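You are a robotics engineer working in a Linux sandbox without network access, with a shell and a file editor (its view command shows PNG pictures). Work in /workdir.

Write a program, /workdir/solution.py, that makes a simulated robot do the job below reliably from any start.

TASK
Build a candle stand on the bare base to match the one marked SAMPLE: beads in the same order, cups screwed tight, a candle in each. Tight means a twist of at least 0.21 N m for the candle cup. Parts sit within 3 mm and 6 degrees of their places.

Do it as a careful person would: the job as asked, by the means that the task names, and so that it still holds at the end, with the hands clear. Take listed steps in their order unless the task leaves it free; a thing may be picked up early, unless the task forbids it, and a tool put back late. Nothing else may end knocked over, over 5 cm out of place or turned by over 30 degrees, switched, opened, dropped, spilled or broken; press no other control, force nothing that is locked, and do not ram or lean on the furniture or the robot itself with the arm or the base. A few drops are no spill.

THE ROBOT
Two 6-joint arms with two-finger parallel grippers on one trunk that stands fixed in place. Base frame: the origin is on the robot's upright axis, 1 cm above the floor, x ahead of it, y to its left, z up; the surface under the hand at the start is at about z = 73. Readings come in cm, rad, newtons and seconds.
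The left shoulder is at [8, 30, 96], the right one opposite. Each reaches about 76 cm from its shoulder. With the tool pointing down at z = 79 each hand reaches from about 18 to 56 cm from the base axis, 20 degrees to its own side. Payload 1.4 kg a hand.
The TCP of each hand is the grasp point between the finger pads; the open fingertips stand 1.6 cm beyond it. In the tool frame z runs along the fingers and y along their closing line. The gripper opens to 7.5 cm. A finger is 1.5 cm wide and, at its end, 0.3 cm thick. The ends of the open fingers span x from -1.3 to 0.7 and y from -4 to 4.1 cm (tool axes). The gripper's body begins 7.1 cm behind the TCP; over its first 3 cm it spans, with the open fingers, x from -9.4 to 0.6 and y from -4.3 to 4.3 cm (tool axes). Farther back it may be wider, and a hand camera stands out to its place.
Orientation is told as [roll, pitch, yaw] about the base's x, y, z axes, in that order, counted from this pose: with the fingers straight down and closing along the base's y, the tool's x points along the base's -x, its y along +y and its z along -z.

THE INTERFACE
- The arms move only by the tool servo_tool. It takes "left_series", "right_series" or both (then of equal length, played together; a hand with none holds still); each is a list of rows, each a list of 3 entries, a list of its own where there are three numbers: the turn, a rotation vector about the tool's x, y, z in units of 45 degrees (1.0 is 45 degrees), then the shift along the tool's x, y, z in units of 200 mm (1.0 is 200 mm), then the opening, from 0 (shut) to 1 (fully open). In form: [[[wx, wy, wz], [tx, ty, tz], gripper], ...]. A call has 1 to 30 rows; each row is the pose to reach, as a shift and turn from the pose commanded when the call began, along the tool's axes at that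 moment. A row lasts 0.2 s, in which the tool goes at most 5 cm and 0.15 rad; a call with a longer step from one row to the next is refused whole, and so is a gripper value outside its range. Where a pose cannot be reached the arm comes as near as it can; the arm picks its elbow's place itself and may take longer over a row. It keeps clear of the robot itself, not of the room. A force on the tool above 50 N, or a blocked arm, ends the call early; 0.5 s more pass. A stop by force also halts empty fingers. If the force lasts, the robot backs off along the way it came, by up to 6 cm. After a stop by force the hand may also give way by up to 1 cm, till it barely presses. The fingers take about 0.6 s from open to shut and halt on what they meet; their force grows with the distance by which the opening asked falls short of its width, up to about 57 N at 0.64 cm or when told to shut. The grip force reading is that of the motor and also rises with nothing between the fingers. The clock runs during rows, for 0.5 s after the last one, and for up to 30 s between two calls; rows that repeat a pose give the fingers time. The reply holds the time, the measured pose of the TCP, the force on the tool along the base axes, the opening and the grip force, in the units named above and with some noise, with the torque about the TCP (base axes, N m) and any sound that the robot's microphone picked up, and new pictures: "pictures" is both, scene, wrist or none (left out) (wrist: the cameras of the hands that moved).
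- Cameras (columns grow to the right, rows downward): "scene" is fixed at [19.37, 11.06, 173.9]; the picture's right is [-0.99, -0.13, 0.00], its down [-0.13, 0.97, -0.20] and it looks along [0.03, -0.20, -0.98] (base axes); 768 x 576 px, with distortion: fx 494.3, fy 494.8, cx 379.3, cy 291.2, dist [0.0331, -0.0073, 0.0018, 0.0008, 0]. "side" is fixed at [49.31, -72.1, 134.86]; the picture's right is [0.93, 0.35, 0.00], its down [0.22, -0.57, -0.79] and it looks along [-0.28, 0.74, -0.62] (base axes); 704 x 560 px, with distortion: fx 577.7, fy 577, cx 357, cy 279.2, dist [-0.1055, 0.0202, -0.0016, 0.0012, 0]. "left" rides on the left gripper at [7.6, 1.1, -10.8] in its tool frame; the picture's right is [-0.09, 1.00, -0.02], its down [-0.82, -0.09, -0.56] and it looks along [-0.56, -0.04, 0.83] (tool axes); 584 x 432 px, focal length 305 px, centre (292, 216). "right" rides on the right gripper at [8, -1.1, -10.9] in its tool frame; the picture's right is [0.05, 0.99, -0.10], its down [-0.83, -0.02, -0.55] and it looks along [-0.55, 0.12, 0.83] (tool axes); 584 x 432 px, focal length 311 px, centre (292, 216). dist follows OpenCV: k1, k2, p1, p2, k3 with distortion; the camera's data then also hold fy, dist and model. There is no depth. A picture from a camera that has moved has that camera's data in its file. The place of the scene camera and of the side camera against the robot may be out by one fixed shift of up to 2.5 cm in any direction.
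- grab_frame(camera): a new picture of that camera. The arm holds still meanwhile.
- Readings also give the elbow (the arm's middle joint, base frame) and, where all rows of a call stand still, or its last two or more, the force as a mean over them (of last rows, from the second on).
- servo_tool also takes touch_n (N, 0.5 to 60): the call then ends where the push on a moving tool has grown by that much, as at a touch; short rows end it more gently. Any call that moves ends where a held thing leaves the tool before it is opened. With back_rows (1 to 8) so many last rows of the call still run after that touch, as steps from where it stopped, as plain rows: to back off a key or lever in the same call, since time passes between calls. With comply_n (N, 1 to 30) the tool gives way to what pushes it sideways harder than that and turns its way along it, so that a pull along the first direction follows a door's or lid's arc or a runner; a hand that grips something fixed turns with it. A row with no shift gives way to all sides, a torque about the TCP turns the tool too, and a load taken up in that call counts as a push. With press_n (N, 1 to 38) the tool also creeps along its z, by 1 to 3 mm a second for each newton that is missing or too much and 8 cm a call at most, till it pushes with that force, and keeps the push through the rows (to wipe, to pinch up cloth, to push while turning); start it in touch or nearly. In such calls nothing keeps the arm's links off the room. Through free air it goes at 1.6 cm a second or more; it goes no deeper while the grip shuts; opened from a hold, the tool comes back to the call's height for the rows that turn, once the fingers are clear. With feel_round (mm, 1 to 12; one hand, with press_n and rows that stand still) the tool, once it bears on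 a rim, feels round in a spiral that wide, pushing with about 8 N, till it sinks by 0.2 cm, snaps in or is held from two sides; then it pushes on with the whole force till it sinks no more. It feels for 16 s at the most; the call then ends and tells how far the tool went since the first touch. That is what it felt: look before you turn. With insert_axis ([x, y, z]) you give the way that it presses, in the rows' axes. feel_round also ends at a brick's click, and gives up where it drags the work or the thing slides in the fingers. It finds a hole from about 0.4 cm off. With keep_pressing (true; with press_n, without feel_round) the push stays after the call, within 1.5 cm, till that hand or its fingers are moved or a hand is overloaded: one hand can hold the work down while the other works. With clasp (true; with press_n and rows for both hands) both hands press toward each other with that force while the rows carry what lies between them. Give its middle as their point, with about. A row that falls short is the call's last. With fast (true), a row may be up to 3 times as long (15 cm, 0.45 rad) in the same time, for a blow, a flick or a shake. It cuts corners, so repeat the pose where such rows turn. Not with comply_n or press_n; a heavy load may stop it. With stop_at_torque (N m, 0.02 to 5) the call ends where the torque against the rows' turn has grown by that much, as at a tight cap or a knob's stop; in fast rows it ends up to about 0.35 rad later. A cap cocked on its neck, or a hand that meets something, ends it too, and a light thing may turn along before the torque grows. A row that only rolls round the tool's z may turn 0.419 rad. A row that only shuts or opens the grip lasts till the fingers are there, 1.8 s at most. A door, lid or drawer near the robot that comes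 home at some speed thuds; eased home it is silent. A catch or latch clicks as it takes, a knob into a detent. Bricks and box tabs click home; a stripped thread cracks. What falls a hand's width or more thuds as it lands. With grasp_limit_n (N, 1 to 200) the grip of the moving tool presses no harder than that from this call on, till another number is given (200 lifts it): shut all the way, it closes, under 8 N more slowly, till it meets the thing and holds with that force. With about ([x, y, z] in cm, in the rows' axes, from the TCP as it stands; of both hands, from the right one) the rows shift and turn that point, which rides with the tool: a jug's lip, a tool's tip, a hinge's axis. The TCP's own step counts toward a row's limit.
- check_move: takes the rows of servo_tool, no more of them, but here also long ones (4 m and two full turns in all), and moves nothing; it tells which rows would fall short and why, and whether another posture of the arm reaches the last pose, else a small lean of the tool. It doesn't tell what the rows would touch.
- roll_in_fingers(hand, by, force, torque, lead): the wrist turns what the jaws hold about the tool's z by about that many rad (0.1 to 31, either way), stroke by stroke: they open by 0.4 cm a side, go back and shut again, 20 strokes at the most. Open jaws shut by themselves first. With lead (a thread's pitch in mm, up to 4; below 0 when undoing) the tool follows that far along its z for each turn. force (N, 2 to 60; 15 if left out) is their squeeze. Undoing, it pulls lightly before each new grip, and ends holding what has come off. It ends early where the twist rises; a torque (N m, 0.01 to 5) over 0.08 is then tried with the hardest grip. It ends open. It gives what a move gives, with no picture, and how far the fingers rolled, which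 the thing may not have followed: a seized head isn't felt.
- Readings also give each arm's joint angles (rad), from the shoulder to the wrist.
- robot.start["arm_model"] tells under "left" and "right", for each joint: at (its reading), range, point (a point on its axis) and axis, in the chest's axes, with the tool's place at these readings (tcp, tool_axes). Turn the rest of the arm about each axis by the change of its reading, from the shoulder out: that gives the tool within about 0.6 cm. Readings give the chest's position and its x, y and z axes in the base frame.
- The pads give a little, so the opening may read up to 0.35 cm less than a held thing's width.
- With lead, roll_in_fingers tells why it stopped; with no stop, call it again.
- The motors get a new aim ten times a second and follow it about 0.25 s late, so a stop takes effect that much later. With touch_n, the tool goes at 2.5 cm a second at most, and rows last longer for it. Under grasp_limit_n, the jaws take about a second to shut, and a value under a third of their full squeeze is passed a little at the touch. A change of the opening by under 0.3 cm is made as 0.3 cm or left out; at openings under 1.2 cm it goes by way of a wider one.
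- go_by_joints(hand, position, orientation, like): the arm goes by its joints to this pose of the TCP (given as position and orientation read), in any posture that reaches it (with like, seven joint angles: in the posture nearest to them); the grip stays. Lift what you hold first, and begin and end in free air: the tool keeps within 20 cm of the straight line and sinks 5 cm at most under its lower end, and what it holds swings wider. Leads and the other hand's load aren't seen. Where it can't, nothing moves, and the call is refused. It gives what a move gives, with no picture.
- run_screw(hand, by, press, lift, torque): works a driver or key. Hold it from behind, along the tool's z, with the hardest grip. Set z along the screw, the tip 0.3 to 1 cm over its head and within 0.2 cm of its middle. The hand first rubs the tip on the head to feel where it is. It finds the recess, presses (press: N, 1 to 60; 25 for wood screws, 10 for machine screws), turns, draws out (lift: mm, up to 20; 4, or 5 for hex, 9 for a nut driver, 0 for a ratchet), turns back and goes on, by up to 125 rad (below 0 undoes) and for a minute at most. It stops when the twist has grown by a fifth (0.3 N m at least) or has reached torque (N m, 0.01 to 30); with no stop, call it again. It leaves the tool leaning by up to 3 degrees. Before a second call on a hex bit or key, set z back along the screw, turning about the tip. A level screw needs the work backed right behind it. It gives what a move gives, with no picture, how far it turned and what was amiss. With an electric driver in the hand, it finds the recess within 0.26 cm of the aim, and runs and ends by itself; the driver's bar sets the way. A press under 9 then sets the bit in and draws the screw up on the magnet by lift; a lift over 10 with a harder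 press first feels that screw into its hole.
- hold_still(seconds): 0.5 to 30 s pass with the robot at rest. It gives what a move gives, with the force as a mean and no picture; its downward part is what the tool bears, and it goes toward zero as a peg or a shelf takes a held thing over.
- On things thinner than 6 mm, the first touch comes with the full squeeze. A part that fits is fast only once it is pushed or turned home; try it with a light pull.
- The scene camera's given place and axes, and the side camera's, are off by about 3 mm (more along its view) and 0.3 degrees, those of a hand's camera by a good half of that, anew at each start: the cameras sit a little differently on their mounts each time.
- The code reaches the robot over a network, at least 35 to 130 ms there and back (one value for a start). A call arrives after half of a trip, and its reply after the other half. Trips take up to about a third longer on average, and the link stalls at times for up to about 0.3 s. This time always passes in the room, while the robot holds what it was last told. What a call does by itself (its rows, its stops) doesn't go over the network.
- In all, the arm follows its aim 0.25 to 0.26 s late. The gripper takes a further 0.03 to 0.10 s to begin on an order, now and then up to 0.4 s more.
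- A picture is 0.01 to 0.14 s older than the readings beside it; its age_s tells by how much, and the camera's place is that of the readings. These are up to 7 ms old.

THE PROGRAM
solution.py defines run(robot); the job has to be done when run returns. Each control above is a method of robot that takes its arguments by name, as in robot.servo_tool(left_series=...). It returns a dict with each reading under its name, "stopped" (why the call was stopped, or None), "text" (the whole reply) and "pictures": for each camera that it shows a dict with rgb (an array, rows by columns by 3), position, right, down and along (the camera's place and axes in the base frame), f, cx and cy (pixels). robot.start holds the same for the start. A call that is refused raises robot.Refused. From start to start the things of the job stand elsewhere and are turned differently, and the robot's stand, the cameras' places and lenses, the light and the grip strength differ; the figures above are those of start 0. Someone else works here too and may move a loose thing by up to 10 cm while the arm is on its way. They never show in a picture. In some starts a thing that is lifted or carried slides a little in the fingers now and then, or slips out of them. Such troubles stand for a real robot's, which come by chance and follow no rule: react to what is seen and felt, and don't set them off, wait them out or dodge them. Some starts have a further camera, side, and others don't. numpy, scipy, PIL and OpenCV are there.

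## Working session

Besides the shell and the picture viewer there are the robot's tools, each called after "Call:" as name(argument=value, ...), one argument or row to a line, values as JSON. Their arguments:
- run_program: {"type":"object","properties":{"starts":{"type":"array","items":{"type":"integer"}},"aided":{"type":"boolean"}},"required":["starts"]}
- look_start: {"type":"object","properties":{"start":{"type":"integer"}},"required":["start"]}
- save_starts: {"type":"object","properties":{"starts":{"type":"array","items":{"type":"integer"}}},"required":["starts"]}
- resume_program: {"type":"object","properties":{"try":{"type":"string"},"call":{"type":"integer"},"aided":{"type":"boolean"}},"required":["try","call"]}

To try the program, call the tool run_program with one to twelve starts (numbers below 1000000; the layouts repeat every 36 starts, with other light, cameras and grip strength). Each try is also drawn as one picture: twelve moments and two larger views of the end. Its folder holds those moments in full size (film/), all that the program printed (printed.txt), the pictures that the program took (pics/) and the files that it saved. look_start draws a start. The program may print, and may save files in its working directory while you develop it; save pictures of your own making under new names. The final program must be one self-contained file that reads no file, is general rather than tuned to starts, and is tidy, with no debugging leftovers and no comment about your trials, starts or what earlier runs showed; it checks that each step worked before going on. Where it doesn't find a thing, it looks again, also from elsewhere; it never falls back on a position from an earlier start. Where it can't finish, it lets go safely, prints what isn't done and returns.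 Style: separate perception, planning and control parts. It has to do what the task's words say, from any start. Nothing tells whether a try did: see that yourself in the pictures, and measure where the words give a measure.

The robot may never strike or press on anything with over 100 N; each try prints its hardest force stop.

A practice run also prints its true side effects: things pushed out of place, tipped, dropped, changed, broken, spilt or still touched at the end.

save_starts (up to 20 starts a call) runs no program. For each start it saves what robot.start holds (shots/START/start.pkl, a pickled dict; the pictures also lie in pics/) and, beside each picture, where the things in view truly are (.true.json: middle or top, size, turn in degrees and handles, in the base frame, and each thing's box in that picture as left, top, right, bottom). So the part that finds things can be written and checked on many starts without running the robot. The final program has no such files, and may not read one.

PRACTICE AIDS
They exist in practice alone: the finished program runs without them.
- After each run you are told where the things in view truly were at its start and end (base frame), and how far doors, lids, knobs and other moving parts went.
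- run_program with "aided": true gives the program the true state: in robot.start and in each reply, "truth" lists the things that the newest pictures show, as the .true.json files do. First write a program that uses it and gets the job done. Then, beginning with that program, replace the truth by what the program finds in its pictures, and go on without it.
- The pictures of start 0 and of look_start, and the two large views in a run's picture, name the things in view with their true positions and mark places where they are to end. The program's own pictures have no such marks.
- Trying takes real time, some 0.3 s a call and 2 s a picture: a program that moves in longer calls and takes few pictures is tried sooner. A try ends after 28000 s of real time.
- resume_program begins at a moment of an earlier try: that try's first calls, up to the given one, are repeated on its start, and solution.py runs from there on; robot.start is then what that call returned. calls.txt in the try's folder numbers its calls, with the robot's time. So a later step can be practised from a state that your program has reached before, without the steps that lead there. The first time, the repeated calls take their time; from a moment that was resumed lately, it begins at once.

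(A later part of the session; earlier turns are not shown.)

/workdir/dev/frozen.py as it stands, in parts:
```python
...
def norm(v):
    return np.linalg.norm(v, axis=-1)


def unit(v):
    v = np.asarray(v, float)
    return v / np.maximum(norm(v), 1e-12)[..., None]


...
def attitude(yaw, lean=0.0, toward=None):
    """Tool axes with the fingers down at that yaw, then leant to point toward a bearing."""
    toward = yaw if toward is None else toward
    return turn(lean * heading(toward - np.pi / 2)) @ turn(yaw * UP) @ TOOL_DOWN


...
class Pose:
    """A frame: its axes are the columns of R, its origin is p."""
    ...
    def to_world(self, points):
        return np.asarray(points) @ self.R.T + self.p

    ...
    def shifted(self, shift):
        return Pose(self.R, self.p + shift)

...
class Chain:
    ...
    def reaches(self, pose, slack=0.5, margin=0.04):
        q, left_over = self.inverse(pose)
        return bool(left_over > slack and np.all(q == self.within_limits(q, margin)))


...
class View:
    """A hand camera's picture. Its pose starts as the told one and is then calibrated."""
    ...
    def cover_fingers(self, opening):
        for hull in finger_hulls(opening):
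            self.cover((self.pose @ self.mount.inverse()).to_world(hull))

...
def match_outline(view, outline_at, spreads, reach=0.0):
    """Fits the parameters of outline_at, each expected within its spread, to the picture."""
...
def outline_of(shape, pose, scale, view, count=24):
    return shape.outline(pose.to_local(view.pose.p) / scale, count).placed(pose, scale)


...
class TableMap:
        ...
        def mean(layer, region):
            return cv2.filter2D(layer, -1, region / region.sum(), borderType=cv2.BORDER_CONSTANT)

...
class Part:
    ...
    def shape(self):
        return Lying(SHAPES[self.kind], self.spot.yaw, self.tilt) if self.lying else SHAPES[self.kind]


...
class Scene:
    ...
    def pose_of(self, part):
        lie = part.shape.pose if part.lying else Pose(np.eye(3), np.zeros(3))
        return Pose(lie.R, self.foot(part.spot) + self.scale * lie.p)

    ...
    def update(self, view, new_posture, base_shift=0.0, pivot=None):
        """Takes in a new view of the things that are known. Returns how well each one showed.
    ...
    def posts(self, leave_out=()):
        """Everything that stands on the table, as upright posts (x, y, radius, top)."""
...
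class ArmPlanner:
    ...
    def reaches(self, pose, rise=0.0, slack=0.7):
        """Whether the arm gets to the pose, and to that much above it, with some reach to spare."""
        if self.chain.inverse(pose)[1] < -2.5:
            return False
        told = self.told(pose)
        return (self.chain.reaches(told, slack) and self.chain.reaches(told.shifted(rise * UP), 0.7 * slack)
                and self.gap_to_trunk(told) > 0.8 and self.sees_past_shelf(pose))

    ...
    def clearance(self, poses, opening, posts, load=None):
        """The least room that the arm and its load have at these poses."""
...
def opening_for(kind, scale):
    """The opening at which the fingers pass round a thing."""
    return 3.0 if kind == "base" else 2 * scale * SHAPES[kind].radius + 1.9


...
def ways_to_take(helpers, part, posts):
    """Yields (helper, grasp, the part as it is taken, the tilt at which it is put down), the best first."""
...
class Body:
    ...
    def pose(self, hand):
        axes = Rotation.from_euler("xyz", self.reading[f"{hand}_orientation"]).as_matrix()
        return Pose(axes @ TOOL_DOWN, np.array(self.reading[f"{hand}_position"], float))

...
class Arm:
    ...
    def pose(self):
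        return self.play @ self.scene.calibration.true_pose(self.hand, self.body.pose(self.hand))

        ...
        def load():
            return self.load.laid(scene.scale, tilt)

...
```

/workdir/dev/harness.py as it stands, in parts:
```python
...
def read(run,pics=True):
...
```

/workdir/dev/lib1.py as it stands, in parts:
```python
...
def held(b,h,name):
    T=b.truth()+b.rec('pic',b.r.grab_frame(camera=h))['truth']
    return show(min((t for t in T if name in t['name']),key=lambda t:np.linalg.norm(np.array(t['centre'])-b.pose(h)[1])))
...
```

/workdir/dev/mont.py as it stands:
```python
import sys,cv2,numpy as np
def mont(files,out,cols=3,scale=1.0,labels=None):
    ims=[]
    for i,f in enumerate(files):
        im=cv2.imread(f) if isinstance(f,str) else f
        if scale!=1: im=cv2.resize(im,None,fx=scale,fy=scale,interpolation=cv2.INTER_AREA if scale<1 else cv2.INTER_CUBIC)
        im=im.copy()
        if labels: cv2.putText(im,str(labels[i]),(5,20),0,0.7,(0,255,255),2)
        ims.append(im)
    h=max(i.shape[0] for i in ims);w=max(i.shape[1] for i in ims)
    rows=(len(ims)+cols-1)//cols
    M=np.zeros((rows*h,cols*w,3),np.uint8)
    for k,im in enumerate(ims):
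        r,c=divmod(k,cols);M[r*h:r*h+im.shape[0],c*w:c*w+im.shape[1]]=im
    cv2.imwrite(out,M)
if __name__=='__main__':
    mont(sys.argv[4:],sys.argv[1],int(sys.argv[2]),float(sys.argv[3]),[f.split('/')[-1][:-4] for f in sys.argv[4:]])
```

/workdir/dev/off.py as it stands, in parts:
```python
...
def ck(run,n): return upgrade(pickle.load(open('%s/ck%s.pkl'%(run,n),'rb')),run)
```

```bash
cd /workdir && cat src/d1_calibration.py; grep -n "def update" -A75 src/d2_scene.py
```

```text
@dataclass(eq=False)
class Spot:
    """Where a thing stands on the table for as long as it isn't moved."""
    xy: np.ndarray
    yaw: float = 0.0


@dataclass
class Sighting:
    """Points of a thing, and where one picture shows them along normals scaled by 1 / error."""
    spot: Spot
    points: np.ndarray
    pixels: np.ndarray
    normals: np.ndarray


class Calibration:
    """Adjusts the arms' errors, the table's height, the things' size and their spots together.

    An arm's errors come in sixes. Its joints are off by a fixed angle, by sag for each N m, with
    their travel and its square, and as the elbow straightens. Then there are the camera's seat on
    its bracket (beyond what the fingers show of it) and the shoulder's seat on the trunk.
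    Each picture adds some play in the joints.
    """

    JOINT_SPREADS = DEG * np.array([[0.7, 1.5, 1.2, 2.5, 2.0, 2.5], [0.01, 0.2, 0.3, 1.5, 2.0, 2.0],
                                    [0.35, 0.85, 0.85, 0.85, 0.35, 0.25], [0.01, 0.4, 0.4, 0.4, 0.01, 0.01],
                                    [0.01, 1.0, 1.0, 1.0, 0.01, 0.01]])
    ERROR_SPREADS = np.r_[JOINT_SPREADS.ravel(), [0.25 * DEG] * 3, [0.05] * 3,
                          0.4 * DEG, 1.2 * DEG, 0.3 * DEG, 0.9, 0.4, 0.6]
    PLAY = np.array([0.15, 0.08, 0.08, 0.1, 0.12, 0.12]) * DEG

    def __init__(self, chains, table):
        self.chains = chains
        self.errors = {hand: np.zeros_like(self.ERROR_SPREADS) for hand in HANDS}
        self.camera_shifts = {hand: np.zeros(3) for hand in HANDS}
        self.table, self.scale = table, 1.0
        self.expected_scale, self.scale_spread = 1.0, 0.04
        self.sightings, self.play = {}, {}

    def frame(self, spot):
        return Pose(turn(spot.yaw * UP), np.r_[spot.xy, self.table])

    def _arm(self, hand, told, q, play):
        chain, errors = self.chains[hand], self.errors[hand]
        travel, straightness = q - chain.at, np.full(6, 1 / max(q[2], 0.35) - 0.7)
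        causes = np.array([np.ones(6), chain.gravity_torques(q), travel, travel ** 2, straightness])
        bent, axes, points = chain.forward(q + np.sum(errors[:30].reshape(5, 6) * causes, axis=0) + play)
        seat = turn(errors[36:39])
        seat = Pose(seat, errors[39:] + chain.shoulder - seat @ chain.shoulder)
        return seat @ bent @ chain.forward(q)[0].inverse() @ told, axes, points, causes

    def true_pose(self, hand, told):
        """Where the tool is when the motors tell this pose."""
        return self._arm(hand, told, self.chains[hand].inverse(told)[0], 0.0)[0]

    def told_pose(self, hand, true):
        """What the motors tell when the tool is at this pose."""
        told = true
        for _ in range(3):
            told = told @ self.true_pose(hand, told).inverse() @ true
        return told

    def camera_on(self, tool, view):
        """Where a view's camera truly is when its hand truly is at that pose."""
        errors = self.errors[view.hand]
        return tool @ view.mount.shifted(self.camera_shifts[view.hand]) @ Pose(turn(errors[30:33]), errors[33:36])

    def aim(self, view):
        """Corrects a view's pose. Returns how the camera turns and shifts with each error."""
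        tool, axes, points, causes = self._arm(view.hand, view.tool, view.joints, self.play.get(view, 0.0))
        view.true_tool, view.pose = tool, self.camera_on(tool, view)
        joints = np.hstack([axes, np.cross(axes, view.pose.p - points)]).T
        lever = np.cross(np.eye(3), view.pose.p - self.chains[view.hand].shoulder).T
        return np.hstack([*(joints * cause for cause in causes), np.kron(np.eye(2), view.pose.R),
                          np.block([[np.eye(3), np.zeros((3, 3))], [lever, np.eye(3)]])])

    def keep_scale(self):
        self.expected_scale, self.scale_spread = self.scale, 0.0003

    def note(self, view, sighting):
        others = [s for s in self.sightings.get(view, []) if s.spot is not sighting.spot]
        self.sightings[view] = others + [sighting]

    def forget(self, view):
        self.sightings.pop(view, None)
        self.play.pop(view, None)

    def note_point(self, view, spot, point, pixel, error=0.4):
        self.note(view, Sighting(spot, np.array([point] * 2), np.array([pixel] * 2), np.eye(2) / error))

    def _linearise(self, view, sighting, trusted):
        """A sighting's misfits, and their slopes by the camera's pose and by the world's values."""
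        frame = self.frame(sighting.spot)
        arms = self.scale * sighting.points @ frame.R.T
        local = view.pose.to_local(frame.p + arms)
        misfit = np.sum((view.project(frame.p + arms) - sighting.pixels) * sighting.normals, axis=1)
        depth = -np.sum(sighting.normals * local[:, :2], axis=1) / local[:, 2]
        slope = (np.c_[sighting.normals, depth] * view.focal / local[:, 2:]) @ view.pose.R.T
        weight = 1 if trusted else 1 / np.sqrt(1 + np.mean(misfit ** 2) / np.mean(norm(sighting.normals) ** 2))
        camera = np.c_[np.cross(slope, frame.p + arms - view.pose.p), -slope]
        world = np.c_[slope[:, 2], np.sum(slope * arms, 1) / self.scale, slope[:, :2], np.cross(arms, slope)[:, 2]]
        return weight * misfit, weight * camera, weight * world

    def adjust(self, rounds=2, trusted=None):
        """Gauss-Newton steps over all sightings, with each picture's play eliminated first.

        Sightings that fit badly count less, but for those of a trusted view in the first round.
        """
        spots = list(dict.fromkeys(s.spot for seen in self.sightings.values() for s in seen))
        spreads = np.r_[3.0, self.scale_spread, self.ERROR_SPREADS, self.ERROR_SPREADS, [10.0] * 3 * len(spots)]
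        sizes = [len(self.ERROR_SPREADS)] * len(HANDS) + [3] * len(spots)
        columns = dict(zip([*HANDS, *spots], np.split(np.arange(2, len(spreads)), np.cumsum(sizes))))
        for count in range(rounds):
            values = np.r_[0.0, self.scale - self.expected_scale, self.errors["left"], self.errors["right"],
                           [0.0] * 3 * len(spots)]
            normal, pull, eliminated = np.diag(spreads ** -2.0), values / spreads ** 2, []
            for view, seen in self.sightings.items():
                by_errors, blocks = self.aim(view), []
                for sighting in seen:
                    misfit, camera, world = self._linearise(view, sighting, view is trusted and not count)
                    rows = np.zeros((len(misfit), len(spreads)))
                    rows[:, columns[view.hand]] = camera @ by_errors
                    rows[:, np.r_[0, 1, columns[sighting.spot]]] = world
                    blocks.append((misfit, rows, camera @ by_errors[:, :6]))
                misfit, rows, by_play = (np.concatenate(block) for block in zip(*blocks))
                misfit = misfit - by_play @ self.play.get(view, np.zeros(6))
                absorb = np.linalg.solve(by_play.T @ by_play + np.diag(self.PLAY ** -2), by_play.T)
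                kept = rows - by_play @ (absorb @ rows)
                normal, pull = normal + kept.T @ rows, pull + kept.T @ misfit
                eliminated.append((view, absorb @ misfit, absorb @ rows))
            step = -np.linalg.solve(normal, pull)
            self.table, self.scale = self.table + step[0], self.scale + step[1]
            for hand in HANDS:
                self.errors[hand] += step[columns[hand]]
            for spot in spots:
                spot.xy, spot.yaw = spot.xy + step[columns[spot][:2]], spot.yaw + step[columns[spot][2]]
            for view, offset, slopes in eliminated:
                self.play[view] = -offset - slopes @ step
        for view in self.sightings:
            self.aim(view)
419:    def update(self, view, new_posture, base_shift=0.0, pivot=None):
420-        """Takes in a new view of the things that are known. Returns how well each one showed.
421-
422-        A touch may have moved the base by base_shift, and turned it clockwise about the rod pivot.
423-        """
424-        if new_posture:
425-            self.align(view)
426-        if base_shift:
427-            guesses = [self.base]
428-            if pivot is not None:
429-                axis = self.on_stand(self.base, ROD_FEET[pivot])[:2]
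430-                guesses += [Spot(axis + turn(angle * UP)[:2, :2] @ (self.base.xy - axis), self.base.yaw + angle)
431-                            for angle in np.arange(-7, -50, -7) * DEG]
432-            score, spot = max((self.search_stand([view], guess, self.stacks, base_shift, 0.1) for guess in guesses),
433-                              key=lambda pair: pair[0])
434-            self.base = spot if score > 0.15 else self.base
435-        scores = {part: self.sight_part(view, part, 0.6) for part in self.parts}
436-        if self.base:
437-            scores[self.base] = self.sight_stand(view, self.base, self.stacks, 0.2 if base_shift else 0.5)
438-        self.sight_stand(view, self.sample, self.FULL, 0.5)
439-        self.recent.append(view)
440-        if len(self.recent) > 20:
441-            self.calibration.forget(self.recent.pop(0))
442-        self.calibration.adjust(3 if new_posture else 2, trusted=view)
443-        return scores
444-
445-    def posts(self, leave_out=()):
446-        """Everything that stands on the table, as upright posts (x, y, radius, top)."""
447-        posts = [np.r_[part.spot.xy, self.scale * part.shape.radius, self.scale * part.shape.top]
448-                 for part in self.parts if part not in leave_out]
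449-        plate = [(x, y, 1.5, PLATE[2]) for x in np.linspace(-10.4, 10.4, 10) for y in (-2.6, 0, 2.6)]
450-        stands = {self.sample: plate + [(x, 4.6, 2.2, 3.5) for x in (-3.5, 0, 3.5)]
451-                  + [(x, 0, 2.2, tip + 7.5) for x, tip in zip(ROD_FEET[:, 0], ROD_TIPS)]}
452-        if self.base and self.base not in leave_out:
453-            stands[self.base] = list(plate)
454-            for rod in set(range(len(ROD_BEADS))) - set(leave_out):
455-                x = ROD_FEET[rod, 0]
456-                stands[self.base].append((x, 0, 0.7, ROD_TIPS[rod]))
457-                stands[self.base] += [(x, 0, SHAPES[kind].radius, seat_of(rod, level)[2] + SHAPES[kind].top)
458-                                      for level, kind in enumerate(self.stacks[rod])]
459-        for spot, local in stands.items():
460-            posts += [np.r_[self.on_stand(spot, (x, y, 0))[:2], self.scale * radius, self.scale * top]
461-                      for x, y, radius, top in local]
462-        return np.vstack([posts, self.clutter]) + [0, 0, 0, self.table]
```

```bash
cd /workdir && cat > dev/t82.py <<'EOF'
from off import *
R=pickle.load(open('/tmp/held.pkl','rb'))
def mk(d):
    v=View.__new__(View); v.__dict__.update(d); v.cover_fingers(v.width); return v
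def depth(v,count=64):
    d=v.d; shape=SHAPES[d['load'].kind]; pose=v.true_tool@d['load'].pose
    sight=unit(v.pose.p-pose.to_world(d['scale']*shape.height*.8*UP)); aside=unit(np.cross(sight,UP)); ax=np.array([aside,np.cross(aside,sight),sight])
    best=None
    for r in (-.5,0,.5):
        m=match_outline(v,lambda c:outline_of(shape,pose.shifted((c+[0,0,r])@ax),d['scale'],v,count),[.3,.3,1.])
        if best is None or m.score>best[0]+.01: best=(m.score,((m.change+[0,0,r])@ax)[2],m.change[2]+r)
    return best
out=[]
for r in R:
    if r['slid']: continue
    out.append((r['run'],r['n'],r['kind'],r['err'],[depth(mk(d)) for d in r['views']],r['views'][0]['d']['scale'],r['size']))
pickle.dump(out,open('/tmp/held2.pkl','wb'))
for k in ('cup','candle','pearl','metal','crystal'):
    O=[o for o in out if o[2]==k]; e=np.array([o[3] for o in O]); D=np.array([[x[1] for x in o[4]] for o in O])
    print(k,'err',e.std().round(3),'dz mean',D.mean(0).round(2),'sd',D.std(0).round(2),'corr',[np.corrcoef(e,d)[0,1].round(2) for d in D.T],'resid',[(e+d).std().round(3) for d in D.T],'half',[(e+d/2).std().round(3) for d in D.T])
    for i in np.argsort(-abs(e-np.median(e)))[:4]: print('    ',O[i][0],O[i][1],(e[i]-np.median(e)).round(2),(D[i]-np.median(D,0)).round(2))
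EOF
time python3 dev/t82.py
```

```text
cup err 0.097 dz mean [-0.11 -0.12 -0.11] sd [0.19 0.1  0.12] corr [np.float64(-0.09), np.float64(-0.61), np.float64(-0.62)] resid [np.float64(0.204), np.float64(0.089), np.float64(0.095)] half [np.float64(0.129), np.float64(0.077), np.float64(0.076)]
     runs/033_start236 424 -0.46 [0.04 0.45 0.44]
     runs/026_start16 372 -0.31 [-0.17  0.11  0.16]
     runs/026_start20 441 -0.26 [-0.12  0.24  0.23]
     runs/026_start20 546 0.23 [-0.13 -0.17 -0.18]
candle err 0.085 dz mean [-0.06 -0.06 -0.05] sd [0.07 0.07 0.09] corr [np.float64(-0.64), np.float64(-0.56), np.float64(-0.54)] resid [np.float64(0.068), np.float64(0.074), np.float64(0.083)] half [np.float64(0.068), np.float64(0.071), np.float64(0.072)]
     runs/028_start23 659 -0.33 [0.25 0.35 0.34]
     runs/033_start238 597 -0.24 [0.01 0.04 0.01]
     runs/026_start20 737 0.19 [-0.14 -0.07 -0.05]
     runs/026_start19 812 0.16 [-0.01 -0.06 -0.03]
pearl err 0.08 dz mean [-0.05 -0.11 -0.1 ] sd [0.07 0.08 0.07] corr [np.float64(-0.48), np.float64(-0.38), np.float64(-0.45)] resid [np.float64(0.078), np.float64(0.087), np.float64(0.078)] half [np.float64(0.07), np.float64(0.074), np.float64(0.072)]
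     runs/033_start233 116 0.24 [ 0.07 -0.13 -0.12]
     runs/026_start16 128 -0.22 [0.22 0.13 0.15]
     runs/026_start23 175 0.2 [-0.16 -0.12 -0.12]
     runs/033_start236 247 -0.16 [0.15 0.17 0.18]
metal err 0.089 dz mean [-0.08 -0.13 -0.15] sd [0.1 0.1 0.1] corr [np.float64(-0.55), np.float64(-0.47), np.float64(-0.48)] resid [np.float64(0.091), np.float64(0.1), np.float64(0.1)] half [np.float64(0.074), np.float64(0.079), np.float64(0.079)]
     runs/026_start23 200 0.31 [-0.13 -0.07 -0.09]
     runs/033_start236 315 -0.24 [0.4  0.39 0.37]
     runs/033_start229 215 -0.17 [0.15 0.07 0.08]
     runs/028_start23 323 0.17 [-0.19 -0.07 -0.01]
crystal err 0.082 dz mean [-0.11 -0.12 -0.11] sd [0.07 0.08 0.09] corr [np.float64(-0.48), np.float64(-0.4), np.float64(-0.51)] resid [np.float64(0.079), np.float64(0.09), np.float64(0.083)] half [np.float64(0.072), np.float64(0.075), np.float64(0.07)]
     runs/026_start20 149 0.29 [ 0.01 -0.   -0.24]
     runs/028_start23 264 0.28 [-0.37 -0.32 -0.36]
     runs/033_start236 289 -0.19 [0.23 0.26 0.26]
     runs/033_start240 168 -0.16 [0.18 0.18 0.16]
real	0m52.399s
user	0m51.433s
sys	0m0.909s
```

```bash
cd /workdir && cat > dev/t83.py <<'EOF'
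from off import *
R=pickle.load(open('/tmp/held.pkl','rb'))
def mk(d):
    v=View.__new__(View); v.__dict__.update(d); v.cover_fingers(v.width); return v
def nearness(view, shape, pose, scale, starts, spread):
    pose=view.true_tool@pose
    sight = unit(view.pose.p - pose.to_world(0.8*scale*shape.height*UP))
    def fit(rough):
        m=match_outline(view,lambda c:outline_of(shape,pose.shifted(rough*sight+c),scale,view,64),[spread]*3)
        return m.score-.02*abs(rough), (rough+m.change@sight)*sight[2]
    return max(map(fit,starts))
out=[]
for r in R:
    if r['slid']: continue
    row=[]
    for d in r['views'][1:]:
        v=mk(d); l=v.d['load']
        row.append([nearness(v,SHAPES[l.kind],l.pose,v.d['scale'],st,sp) for st,sp in (((0,),.5),((-.13,),.3),((-.5,-.1,.3),.5),((-.5,-.1,.3),.25))])
    out.append((r['run'],r['n'],r['kind'],r['err'],np.array(row)))
pickle.dump(out,open('/tmp/held3.pkl','wb'))
K=np.array([o[2] for o in out]); e=np.array([o[3] for o in out]); e[K=='candle']+=.32; e-=.03
A=np.array([o[4] for o in out])
def st(x): return '%.3f %s'%(x.std(),np.sort(abs(x))[-5:].round(2))
print(st(e),'cup',st(e[K=='cup']))
for m in range(4):
    D=A[:,:,m,1]; b=np.median(D); D=D-b; print(m,'bias %.3f'%b,'score',np.percentile(A[:,:,m,0],[1,10,50]).round(2))
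    x=np.zeros(len(e))
    for k in range(2): x=np.clip(x,D[:,k]-.08,D[:,k]+.08)
    for nm,c in (('.6',.6*D[:,0]),('band',x)): print('   ',nm,st(e+c),'cup',st((e+c)[K=='cup']))
EOF
time python3 dev/t83.py
```

```text
0.087 [0.3  0.3  0.31 0.32 0.46] cup 0.097 [0.2  0.24 0.26 0.31 0.46]
0 bias -0.094 score [0.42 0.48 0.61]
    .6 0.078 [0.24 0.24 0.28 0.29 0.29] cup 0.077 [0.16 0.17 0.24 0.24 0.28]
    band 0.080 [0.25 0.25 0.29 0.29 0.31] cup 0.079 [0.15 0.16 0.2  0.29 0.29]
1 bias -0.099 score [0.41 0.48 0.61]
    .6 0.078 [0.24 0.28 0.28 0.29 0.29] cup 0.078 [0.15 0.16 0.24 0.28 0.29]
    band 0.080 [0.24 0.26 0.27 0.3  0.31] cup 0.082 [0.16 0.2  0.24 0.27 0.31]
2 bias -0.095 score [0.42 0.48 0.61]
    .6 0.079 [0.23 0.25 0.28 0.29 0.29] cup 0.079 [0.22 0.22 0.22 0.25 0.28]
    band 0.080 [0.25 0.25 0.25 0.31 0.35] cup 0.081 [0.15 0.15 0.2  0.25 0.35]
3 bias -0.092 score [0.42 0.48 0.61]
    .6 0.078 [0.25 0.26 0.26 0.27 0.29] cup 0.080 [0.15 0.23 0.25 0.26 0.26]
    band 0.080 [0.24 0.24 0.27 0.27 0.34] cup 0.082 [0.16 0.16 0.22 0.22 0.34]
real	1m2.880s
user	1m1.703s
sys	0m0.992s
```

```bash
cd /workdir && cat > dev/t84.py <<'EOF'
from off import *
import re
rows=[]
for f in sorted(glob.glob('runs/0[23]*/out.txt')):
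    run=os.path.dirname(f); T=open(f).read().split('\n')
    ns=[int(re.search(r'#(\d+)',T[i-1]).group(1)) for i,l in enumerate(T) if l.startswith('  pull')]
    if not ns or not os.path.exists(run+'/rec.pkl'): continue
    try: L=read(run)
    except Exception: continue
    if L[0][2]['t']: continue
    for n in ns:
        h='left' if 'left_series' in L[n][1] else 'right'
        def foot(k):
            r=L[k][2]; return Pose(Rotation.from_euler('xyz',r[h+'_orientation']).as_matrix()@TOOL_DOWN,np.array(r[h+'_position'])).to_world([0,0,1.9])
        k=n+1+bool(L[n][2]['stopped'])
        d=foot(k)-foot(k-1); rows.append((norm(d),run,n,d.round(2),L[k][2][h+'_force'][2],norm(foot(k)[:2]-[8,30 if h=='left' else -30]).round()))
    del L
rows.sort(key=lambda r:-r[0])
for r in rows[:8]: print(r)
print(len(rows),np.percentile([r[0] for r in rows],[10,50,90]))
print(sorted([(r[4],r[5]) for r in rows])[::-1][:12]); print(np.percentile([r[4] for r in rows],[0,10,50,90]))
EOF
time python3 dev/t84.py | sed 's/np.float64//g'
```

```text
((0.8768735485880288), 'runs/033_start236', 437, array([-0.85,  0.15,  0.15]), -2.2, (43.0))
((0.6020581958143839), 'runs/021_start77', 376, array([-0.49, -0.1 ,  0.34]), -6.3, (27.0))
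((0.36077689430757187), 'runs/033_start234', 718, array([-0.23, -0.26,  0.09]), -5.4, (35.0))
((0.3551644539497056), 'runs/021_start154', 133, array([-0.25, -0.21,  0.13]), -6.3, (24.0))
((0.3229305834297912), 'runs/020_start77', 818, array([-0.23, -0.19,  0.13]), -4.5, (41.0))
((0.30538278758440324), 'runs/026_start28', 556, array([-0.13, -0.24,  0.14]), -8.6, (37.0))
((0.2948895276659474), 'runs/026_start18', 608, array([-0.1 , -0.27,  0.07]), -6.1, (35.0))
((0.2827920806979285), 'runs/026_start15', 655, array([-0.24,  0.11,  0.1 ]), -5.5, (40.0))
120 [0.15 0.2  0.26]
[(-1.2, (40.0)), (-1.5, (35.0)), (-1.8, (42.0)), (-2.0, (43.0)), (-2.1, (44.0)), (-2.2, (43.0)), (-2.2, (32.0)), (-2.3, (42.0)), (-2.4, (41.0)), (-2.5, (41.0)), (-2.5, (39.0)), (-2.8, (41.0))]
[-9.1  -6.42 -4.5  -2.8 ]
real	0m5.078s
user	0m4.857s
sys	0m0.147s
```

```bash
cd /workdir && cat dev/t73.py; cat > dev/t85.py <<'EOF'
from off import *
j=ck('runs/033_start236',512); sc=j.scene
part=[p for p in sc.parts if p.lying][0]; print(part.tilt,part.spot,sc.base,sc.pose_of(part).p)
pl=j.planners['left']; posts=sc.posts([part])
print([(h.hand,t,g.p.round(1)) for h,g,s,t in ways_to_take(list(j.planners.values()),part,posts)])
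height,depth=GRIP_POINTS['cup']; point=sc.pose_of(part).to_world(sc.scale*height*UP); print(point)
for lean in (0,15,30,45):
    axes=attitude(part.spot.yaw,lean*DEG); pose=Pose(axes,point-axes@[-.1,0,.55])
    print(lean,pl.reaches(pose,2.),pl.clearance([pose,pose.shifted(2.5*UP)],opening_for('cup',sc.scale),posts))
print(posts[norm(posts[:,:2]-point[:2])<7].round(1))
EOF
python3 dev/t85.py; grep -n "class Lying" -A40 src/b_shapes.py
```

```text
from off import *
j=ck('runs/030_start70',683); sc=j.scene; a=j.arms['left']; pl=a.planner; L=a.load
print(L.pose.p,turn_vector(L.pose.R@TOOL_DOWN)/DEG, L.pose.R[:,2])
place=np.r_[30.8,18.2,sc.table]
for yaw,pose in pl.placings(L,place,np.arange(-105,106,30)).items():
    balls=pose.to_world(pl.body[:,:3])
    print(yaw,'lean %.0f'%(np.arccos(-pose.R[2,2])/DEG),pl.reaches(pose,2),np.round(pl.chain.inverse(pl.told(pose))[0],2),'%.2f'%pl.clearance([pose],5.6,sc.posts()),'%.2f'%(np.min(balls[:,2]-pl.body[:,3])-sc.table),'%.1f'%pl.gap_to_trunk(pl.told(pose)),pl.sees_past_shelf(pose))
print(pl.chain.limits)
print(pl.placing(L,place,5.6,sc.posts()) is not None)
# coverage of plans for tilted cups
import random
rng=np.random.default_rng(0); S.log=lambda *a:None
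cells=sc.map.cells[sc.room>4]; bad=0
for k in range(40):
    xy=cells[rng.integers(len(cells))]
    if min(p.distance(xy) for p in j.planners.values())>52 or np.min(cdist([xy],sc.posts()[:,:2])-sc.posts()[:,2])<3.5 or xy[0]<22: continue
    p=Part('cup',Spot(xy,rng.uniform(0,6.28)),51 if k%3 else 180); sc.parts.append(p); t=time.time()
    f=plan_fetch(j.planners,j.builder.planner,p); sc.parts.remove(p)
    print(p.tilt,np.round(xy),round(p.spot.yaw/DEG),f and (f.hand,round(np.arccos(min(1,-f.grasp.R[2,2]))/DEG),f.tilt),'%.0fs'%(time.time()-t))
51 Spot(xy=array([54.5 , 35.75]), yaw=0.3490658503988659) Spot(xy=array([42.  , 29.81]), yaw=np.float64(0.13068923740735236)) [53.55 35.4  74.49]
[]
[54.87 35.88 75.63]
0 False -0.2369973267310599
15 True -0.16495549458476466
30 True -2.0773438326555933
45 True -1.3549524933245936
[[50.1 30.9  1.5 75.3]
 [49.7 33.5  1.5 75.3]
 [52.4 31.2  1.5 75.3]
 [52.  33.8  1.5 75.3]
 [50.4 30.9  0.7 80.3]
 [50.4 30.9  1.4 77.4]
 [50.4 30.9  1.4 79.5]]
107:class Lying:
108-    """A turned shape that rests over the origin with its top tilted (in degrees) toward a bearing."""
109-
110-    # the shapes with their undersides and the candle's wick
111-    WHOLE = {ROUND_BEAD: ROUND_BEAD.adding(((0.34, 0.04, 1.0, (-90,)), (0.915, 0.04, 0.7, (-90, -50)))),
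112-             CUT_BEAD: CUT_BEAD.adding(((0.33, 0.05, 1.0, (-90,)), (0.845, 0.05, 0.5, (-90, -40)))),
113-             CUP: CUP.adding(((1.8, 0.95, 0.6, (0, -90)), (1.05, 0.0, 0.6, (-40, -90))),
114-                             (((1.83, 0.95), (1.83, 2.6), 0.5),)),
115-             CANDLE: CANDLE.adding(((1.42, 0.0, 0.8, (0, -90)),), (((0.09, 6.6), (0.09, 7.1), 0.6),))}
116-
117-    def __init__(self, shape, yaw, tilt):
118-        self.shape = self.WHOLE[shape]
119-        axes = turn(yaw * UP) @ turn([0.0, tilt * DEG, 0.0])
120-        corners = [ring[:2] for ring in self.shape.rings] + [(shape.radius, shape.height / 2)]
121-        levels = [axes[2] @ [side * radius, 0.0, height] for radius, height in corners for side in (-1, 1)]
122-        self.height = self.top = max(levels) - min(levels)
123-        self.radius = max(shape.radius, 0.55 * shape.top)
124-        self.pose = Pose(axes, -np.r_[shape.height / 2 * axes[:2, 2], min(levels)])
125-
126-    def outline(self, eye, count=24):
127-        return self.shape.outline(self.pose.to_local(eye), count).placed(self.pose)
128-
129-
130-PLATE = np.array([11.54, 3.84, 1.6])  # half the length, half the width, the thickness
131-ROD_FEET = np.array([[-8.46, 0.0, 0.0], [0.0, 0.0, 0.0], [8.46, 0.0, 0.0]])
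132-ROD_BEADS = (2, 4, 2)
133-ROD_RADIUS = 0.25
134-ROD_TIPS = PLATE[2] + ROUND_BEAD.height * np.array(ROD_BEADS) + 0.79
135-CUP_FLOOR = 1.43
136-
137-
138-def seat_of(rod, level):
139-    """Where the foot of a rod's part number `level` belongs, in the stand's frame."""
140-    beads = min(level, ROD_BEADS[rod])
141-    return ROD_FEET[rod] + (PLATE[2] + ROUND_BEAD.height * beads + CUP_FLOOR * (level > beads)) * UP
142-
143-
144-def mouth_of(rod, level):
145-    """Where that part's foot goes in: at the rod's tip, or at the cup's rim."""
146-    if level > ROD_BEADS[rod]:
147-        return seat_of(rod, ROD_BEADS[rod]) + CUP.height * UP
```

```bash
cd /workdir && for f in runs/0[1-3]*/out.txt; do if grep -q "left the fingers\|held thing\|leaves the tool\|arm stopped" $f; then echo "$f | $(grep SETBACK $f | cut -c9-75 | uniq -c | tr '\n' ';' | tr -s ' ' | cut -c1-230) | $(grep LEFT $f | cut -c1-20)"; fi; done; grep -h SETBACK runs/02[6-9]*/out.txt runs/03*/out.txt | cut -c1-60 | sed 's/crystal\|pearl\|metal/bead/' | sort | uniq -c | sort -rn
```

```text
runs/011_start0/out.txt |  | 
runs/013_start0/out.txt |  | 
runs/018_start77/out.txt |  1 the left arm stopped: stopped in row 5 (left hand): the held thing ; 1 the metal isn't on its rod; 1 the base is not where it was; 4 there is no room to turn the cup; 1 the cup doesn't stand where it was put; | LEFT [(2, 'cup'), (2
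runs/018_start84/out.txt |  1 a metal is not where it was; 1 the left arm stopped: the arm fell short; | LEFT []
runs/020_start154/out.txt |  1 the right arm stopped: stopped in row 7 (right hand): the held thin; 1 the right arm stopped: stopped in row 13 (right hand): the held thi; 1 the base is not where it was; 2 the right arm stopped: it fell short; | LEFT [(1, 'metal'), 
runs/020_start77/out.txt |  1 the left arm stopped: stopped in row 6 (left hand): the held thing ; 2 the left arm stopped: stopped in row 5 (left hand): the held thing ; | LEFT []
runs/021_start154/out.txt |  1 the base is not where it was; 1 the right arm stopped: it fell short; 1 the pearl is not where it was; | LEFT []
runs/028_start31/out.txt |  1 the left arm stopped: stopped in row 9 (left hand): the held thing ; 1 the left arm stopped: stopped in row 6 (left hand): the held thing ; 5 no cup was found; | LEFT [(1, 'cup'), (1
runs/030_start68/out.txt |  1 the left arm stopped: it fell short; | LEFT []
      5 SETBACK there is no room to put the cup down
      5 SETBACK no cup was found
      4 SETBACK the fingers missed the bead
      4 SETBACK the bead is not where it was
      4 SETBACK no hand can get at the cup
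      4 SETBACK no bead was found
      4 SETBACK a bead is not where it was
      3 SETBACK there is no room to put the bead down
      1 SETBACK the left arm stopped: stopped in row 9 (left hand): 
      1 SETBACK the left arm stopped: stopped in row 6 (left hand): 
      1 SETBACK the left arm stopped: it fell short
      1 SETBACK the cup isn't on its rod
```

```bash
cd /workdir && sed -n 150,418p src/d2_scene.py
```

```text
    return [kinds.get(k) for k in range(len(centres))]


class Scene:
    """What is known of the table: the loose parts, the base with its stacks, and the sample."""

    FULL = [["pearl"] * count + ["cup", "candle"] for count in ROD_BEADS]  # any full stand, by its shape
    STANDING = [Part(kind, Spot(None)) for kind in ("pearl", "cup", "candle")]  # one bead stands for all
    # kind, tilt and yaws of the other ways to rest; a cup also leans on the edge of its neck
    TOPPLED = (("pearl", 90, range(0, 180, 10)), ("crystal", 90, range(0, 180, 10)), ("candle", 90, range(0, 360, 5)),
               ("cup", 51, range(0, 360, 10)), ("cup", 180, [0]))
    LYING = [Part(kind, Spot(None, yaw * DEG), tilt) for kind, tilt, yaws in TOPPLED for yaw in yaws]

    def __init__(self, chains, table):
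        self.calibration = Calibration(chains, table)
        self.parts, self.stacks = [], [[] for _ in ROD_BEADS]
        self.base = self.sample = self.map = self.clutter = self.room = None
        self.on_table, self.recent = [], []

    @property
    def table(self):
        return self.calibration.table

    @property
    def scale(self):
        return self.calibration.scale

    def foot(self, spot):
        return np.r_[spot.xy, self.table]

    def pose_of(self, part):
        lie = part.shape.pose if part.lying else Pose(np.eye(3), np.zeros(3))
        return Pose(lie.R, self.foot(part.spot) + self.scale * lie.p)

    def on_stand(self, spot, points):
        return self.calibration.frame(spot).to_world(self.scale * np.asarray(points))

    def _spot_tops(self, views, ways, least):
        """(view, pixel of the top's middle, way) of all that looks like a part resting in one of these ways."""
        tops = []
        for view in views:
            rated = []
            for way in ways:
                for foot in spot_standing(view, way.shape, self.table, self.scale):
                    foot, match = match_standing(view, way.shape, foot, self.scale)
                    if match.score > least and match.seen > 0.8:
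                        rated.append((match.score, view.project(foot + self.scale * way.shape.height * UP), way))
            tops += [(view, pixel, way) for score, pixel, way in rated
                     if not any(other > score and norm(at - pixel) < 8 for other, at, _ in rated)]
        return tops

    def _places(self, tops):
        """Where the tops stand on the table; a third number keeps the ways of resting far apart."""
        ways = [way for _, _, way in tops]
        places = [view.on_level(pixel, self.table + self.scale * way.shape.height)[:2] for view, pixel, way in tops]
        return np.c_[np.reshape(places, (-1, 2)), [99 * ways.index(way) for way in ways]]

    def calibrate(self, views):
        """A first calibration from the fingers and the loose parts: of each hand alone, then of both."""
        for hand in HANDS:
            self.calibration.camera_shifts[hand] = match_fingers([view for view in views if view.hand == hand])
        tops = self._spot_tops(views, self.STANDING, 0.42)
        if len(tops) < 20:
            raise Setback("too few parts were seen")
        right = np.array([view.hand == "right" for view, _, _ in tops])
        for radius, together in ((2.5, False), (2.0, False), (2.0, True), (1.5, True), (1.0, True)):
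            places = self._places(tops)
            shift = common_shift(places[~right], places[right]) if together else 50 * UP
            self.calibration.sightings = {}
            for members in cluster(places + right[:, None] * shift, radius):
                spot = Spot(places[members, :2].mean(axis=0))
                for view, pixel, way in (tops[k] for k in members if len(members) > 1):
                    self.calibration.note_point(view, spot, way.shape.height * UP, pixel)
            self.calibration.adjust(5)
            for view in views:
                self.calibration.aim(view)
        self.calibration.sightings = {}

    def in_view(self, view, part):
        sight = view.pose.p - self.foot(part.spot)
        return view.sees(self.foot(part.spot) + part.shape.height * UP) and norm(sight) < max(30, 2.5 * sight[2])

    def sight_part(self, view, part, reach=0.3, keep=True):
        """How well the view shows the part at its spot, or None if that is out of sight."""
        foot, top = self.foot(part.spot), part.shape.height * UP
        if not self.in_view(view, part):
            return None
        found, match = match_standing(view, part.shape, foot, self.scale, reach)
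        if match.seen < 0.75:
            return None
        score = match.score if norm(found - foot) < reach + max(0.15, 0.008 * norm(view.pose.p - foot)) else 0.0
        if keep and score > 0.4:
            error = 0.4 if part.kind in BEAD_TINTS else 0.7
            self.calibration.note_point(view, part.spot, top, view.project(found + self.scale * top), error)
        return score

    def sight_stand(self, view, spot, stacks, reach=0.3):
        """How well the view shows a stand at its spot, or None if that is out of sight."""
        frame = self.calibration.frame(spot)
        outline = stand_outline(stacks, frame.to_local(view.pose.p) / self.scale)

        def outline_at(change):
            return outline.placed(Pose(turn(change[3] * UP) @ frame.R, frame.p + change[:3]),
                                  self.scale + change[4])

        if view.trace(outline_at(np.zeros(5)))[2].sum() < 0.6:
            return None
        match = match_outline(view, outline_at, [reach + 0.2, reach + 0.2, 0.2, 0.05 * reach, 0.03 * reach],
                              reach * view.focal / norm(frame.p - view.pose.p))
        if match.score > 0.35:
            used = match.weights > 0.3 * outline.weights
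            normals = match.normals[used] * 2.5 * np.sqrt(match.weights[used, None])
            self.calibration.note(view, Sighting(spot, outline.points[used], match.pixels[used], normals))
        return match.score

    def _rate(self, views, parts):
        """Scores the parts by how well the views show them, and sorts them by that."""
        scores = [[self.sight_part(view, part, 0.15, keep=False) for part in parts] for view in views]
        for part, column in zip(parts, zip(*scores)):
            column = [score for score in column if score is not None]
            part.score = (sum(column) + 0.2) / (len(column) + 1)
        return sorted(parts, key=lambda part: -part.score - 0.06 * (part.lying and part.kind != "cup"))

    def _standing(self, tops):
        """An upright part for each group of tops."""
        places = self._places(tops)
        return [Part(tops[members[0]][2].kind, Spot(np.median(places[members, :2], axis=0)))
                for members in cluster(places, 0.7)]

    def _lying(self, views, points):
        """The lying part that fits all views best near each of these points."""
        steps = np.arange(-1.2, 1.21, 0.15)
        shifts = np.array([(x, y, 0.0) for x in steps for y in steps])
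        rates = np.zeros((len(points), len(self.LYING), len(shifts)))
        for view, (n, xy) in itertools.product(views, enumerate(points)):
            for k, way in enumerate(self.LYING if self.in_view(view, Part("pearl", Spot(xy))) else ()):
                outline = outline_of(way.shape, Pose(np.eye(3), np.r_[xy, self.table]), self.scale, view)
                rates[n, k] += view.rate_shifts(outline, shifts) / outline.weights.sum()
        best = [np.unravel_index(each.argmax(), each.shape) for each in rates]
        return [replace(self.LYING[k], spot=Spot(xy + shifts[m, :2], self.LYING[k].spot.yaw))
                for xy, (k, m) in zip(points, best)]

    def _choose(self, views, found):
        """Those of the parts that the views agree on, the clearest first."""
        parts = []
        for part in self._rate(views, found):
            apart = all(norm(part.spot.xy - other.spot.xy) > 2.5 for other in parts)
            if apart and part.score > 0.285 + 0.06 * part.lying:
                parts.append(part)
        beads = [part for part in parts if part.kind in BEAD_TINTS]
        centres = [self.foot(bead.spot) + bead.shape.height / 2 * UP for bead in beads]
        for bead, kind in zip(beads, bead_kinds(views, centres)):
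            bead.kind = kind
        return [part for part in parts if part.kind]

    def search_stand(self, views, spot, stacks, reach=1.25, step=0.25):
        """The score and the spot, near a rough one, at which a stand's edges fit the views best."""
        steps = np.arange(-reach, reach + step / 2, step)
        shifts = np.array([(x, y, 0.0) for x in steps for y in steps])
        swings = np.linspace(-0.085, 0.085, 2 * int(0.7 * reach / step) + 1) * reach
        scores, total = np.zeros((len(swings), len(shifts))), 0.1 * len(views)
        frame = self.calibration.frame(spot)
        for view in views:
            outline = stand_outline(stacks, frame.to_local(view.pose.p) / self.scale)
            for k, swing in enumerate(swings):
                placed = outline.placed(Pose(turn(swing * UP) @ frame.R, frame.p), self.scale)
                if (shown := view.trace(placed)[2].sum()) > 0.6:
                    scores[k] += view.rate_shifts(placed, shifts)
                    total += shown / len(swings)
        k, n = np.unravel_index(scores.argmax(), scores.shape)
        if len(views) > 1: log('stand %.2f' % (scores.max() / total))  #DBG
        return scores.max() / total, Spot(spot.xy + shifts[n, :2], spot.yaw + swings[k])

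    def _find_stand(self, views, stacks, labelled, away_from=None):
        spots = self.map.find_plates(labelled, away_from)
        if self.base and not labelled:  # the base's ends look alike, so the smaller turn is taken
            spots = [Spot(spot.xy, self.base.yaw + wrap(spot.yaw - self.base.yaw, np.pi)) for spot in spots]
        rated = [self.search_stand(views, spot, stacks) for spot in spots]
        score, spot = max(rated, key=lambda pair: pair[0], default=(0, None))
        if score < (0.17 if labelled else 0.25):
            return None
        for reach in (0.8, 0.3):
            for view in views:
                self.sight_stand(view, spot, stacks, reach)
            self.calibration.adjust()
        return spot

    def _loose_parts(self, views, tops, needed):
        """The parts on the table. Lying ones are looked for where fewer stand upright than are needed."""
        def on_the_table(found):
            return [part for part in self._choose(views, found)
                    if (part.score > 0.42 or self.map.wood_round(part.spot.xy) > 0.4)
                    and min(plate_distance(stand, part.spot.xy) for stand in (self.sample, self.base)) > 0.8]

        parts, cells = on_the_table(self._standing(tops)), self.map.cells
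        clear = [part for part in parts if part.score > 0.5]
        if not collections.Counter(needed) - collections.Counter(part.kind for part in clear):
            return parts
        explained = (plate_distance(self.base, cells) < 0.5) | (plate_distance(self.sample, cells) < 3)
        for part in clear:
            explained |= norm(cells - part.spot.xy) < 2.4
        found = on_the_table(parts + self._lying(views, self.map.patches(explained)))
        parts = [part for part in found if not part.lying]
        for part in found:
            if part.lying and sum(other.kind == part.kind for other in parts) < needed.count(part.kind):
                parts.append(part)
        return parts

    def survey(self, views, needed=()):
        """Finds the parts, the base, the sample and the clutter anew. needed lists the kinds to expect."""
        for view in list(self.calibration.sightings):
            self.calibration.forget(view)
        for view in views:
            self.calibration.aim(view)
        tops, self.recent = self._spot_tops(views, self.STANDING, 0.33), []
        first = self._choose(views, self._standing(tops))
        for view, part in itertools.product(views, first):
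            self.sight_part(view, part)
        self.on_table += [part.spot.xy for part in first if part.score > 0.42]
        self.map = TableMap(views, self.table + PLATE[2], np.array(self.on_table))
        sample = self._find_stand(views, self.FULL, labelled=True)
        base = self._find_stand(views, self.stacks, labelled=False, away_from=sample)
        if not (sample and base):
            raise Setback("the base and the sample weren't both found")
        self.sample, self.base = sample, base
        self.parts = self._loose_parts(views, tops, needed)
        for part, same in itertools.product(self.parts, first):
            if not part.lying and norm(same.spot.xy - part.spot.xy) < 0.3:
                part.spot = same.spot
        movable = plate_distance(self.base, self.map.cells) < 2
        for part in self.parts:
            movable |= norm(self.map.cells - part.spot.xy) < (4.5 if part.kind == "candle" else 3.2)
        self.clutter = self.map.clutter(movable | (plate_distance(self.sample, self.map.cells) < 4))
        wood = cv2.GaussianBlur(self.map.wood, (0, 0), 1.5)
        bare = np.where(self.map.beyond < 2, movable | (wood > 0.4), (wood > 0.65) & (self.map.beyond < 14))
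        bare |= plate_distance(self.base, self.map.cells) < 1.5
        self.room = self.map.CELL * ndimage.distance_transform_edt(bare).astype(np.float32)

    def read_sample(self, views):
        """The kinds of beads on each of the sample's rods, from the bottom up."""
        seats = [seat_of(rod, level) for rod, count in enumerate(ROD_BEADS) for level in range(count)]
        kinds = iter(bead_kinds(views, self.on_stand(self.sample, seats + ROUND_BEAD.height / 2 * UP), True))
        return [[next(kinds) for _ in range(count)] for count in ROD_BEADS]

    def sight_stacked(self, view, rod, level, kind):
        """How well the view shows a part of that kind in its seat on the base."""
        seat = self.on_stand(self.base, seat_of(rod, level))
        found, match = match_standing(view, SHAPES[kind], seat, self.scale, 0.25)
        return match.score * (match.seen > 0.6) * (norm(found - seat) < 0.35)

    def align(self, view, reach=2.5):
        """Shifts a view sideways so that the known things in it fit best together."""
        outlines = [outline_of(part.shape, Pose(np.eye(3), self.foot(part.spot)), self.scale, view, 16)
                    for part in self.parts if self.in_view(view, part)]
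        for spot, stacks in ((self.base, self.stacks), (self.sample, self.FULL)):
            if spot:
                frame = self.calibration.frame(spot)
                outline = stand_outline(stacks, frame.to_local(view.pose.p) / self.scale)
                outlines.append(outline.placed(frame, self.scale))
        steps = np.arange(-reach, reach + 0.01, 0.1)
        shifts = np.array(list(itertools.product(steps, steps))) @ view.pose.R[:, :2].T
        votes = -0.02 * norm(shifts)
        for outline in outlines:
            if (shown := view.trace(outline)[2].sum()) > 0.6:
                rates = np.maximum(view.rate_shifts(outline, shifts) / max(shown, 1.5) - 0.15, 0)
                votes += ndimage.maximum_filter(rates.reshape(len(steps), -1), 5).ravel() + 0.3 * rates
        log('   align', shifts[np.argmax(votes)], '%.2f' % votes.max())  #DBG
        view.pose = view.pose.shifted(-shifts[np.argmax(votes)])
```

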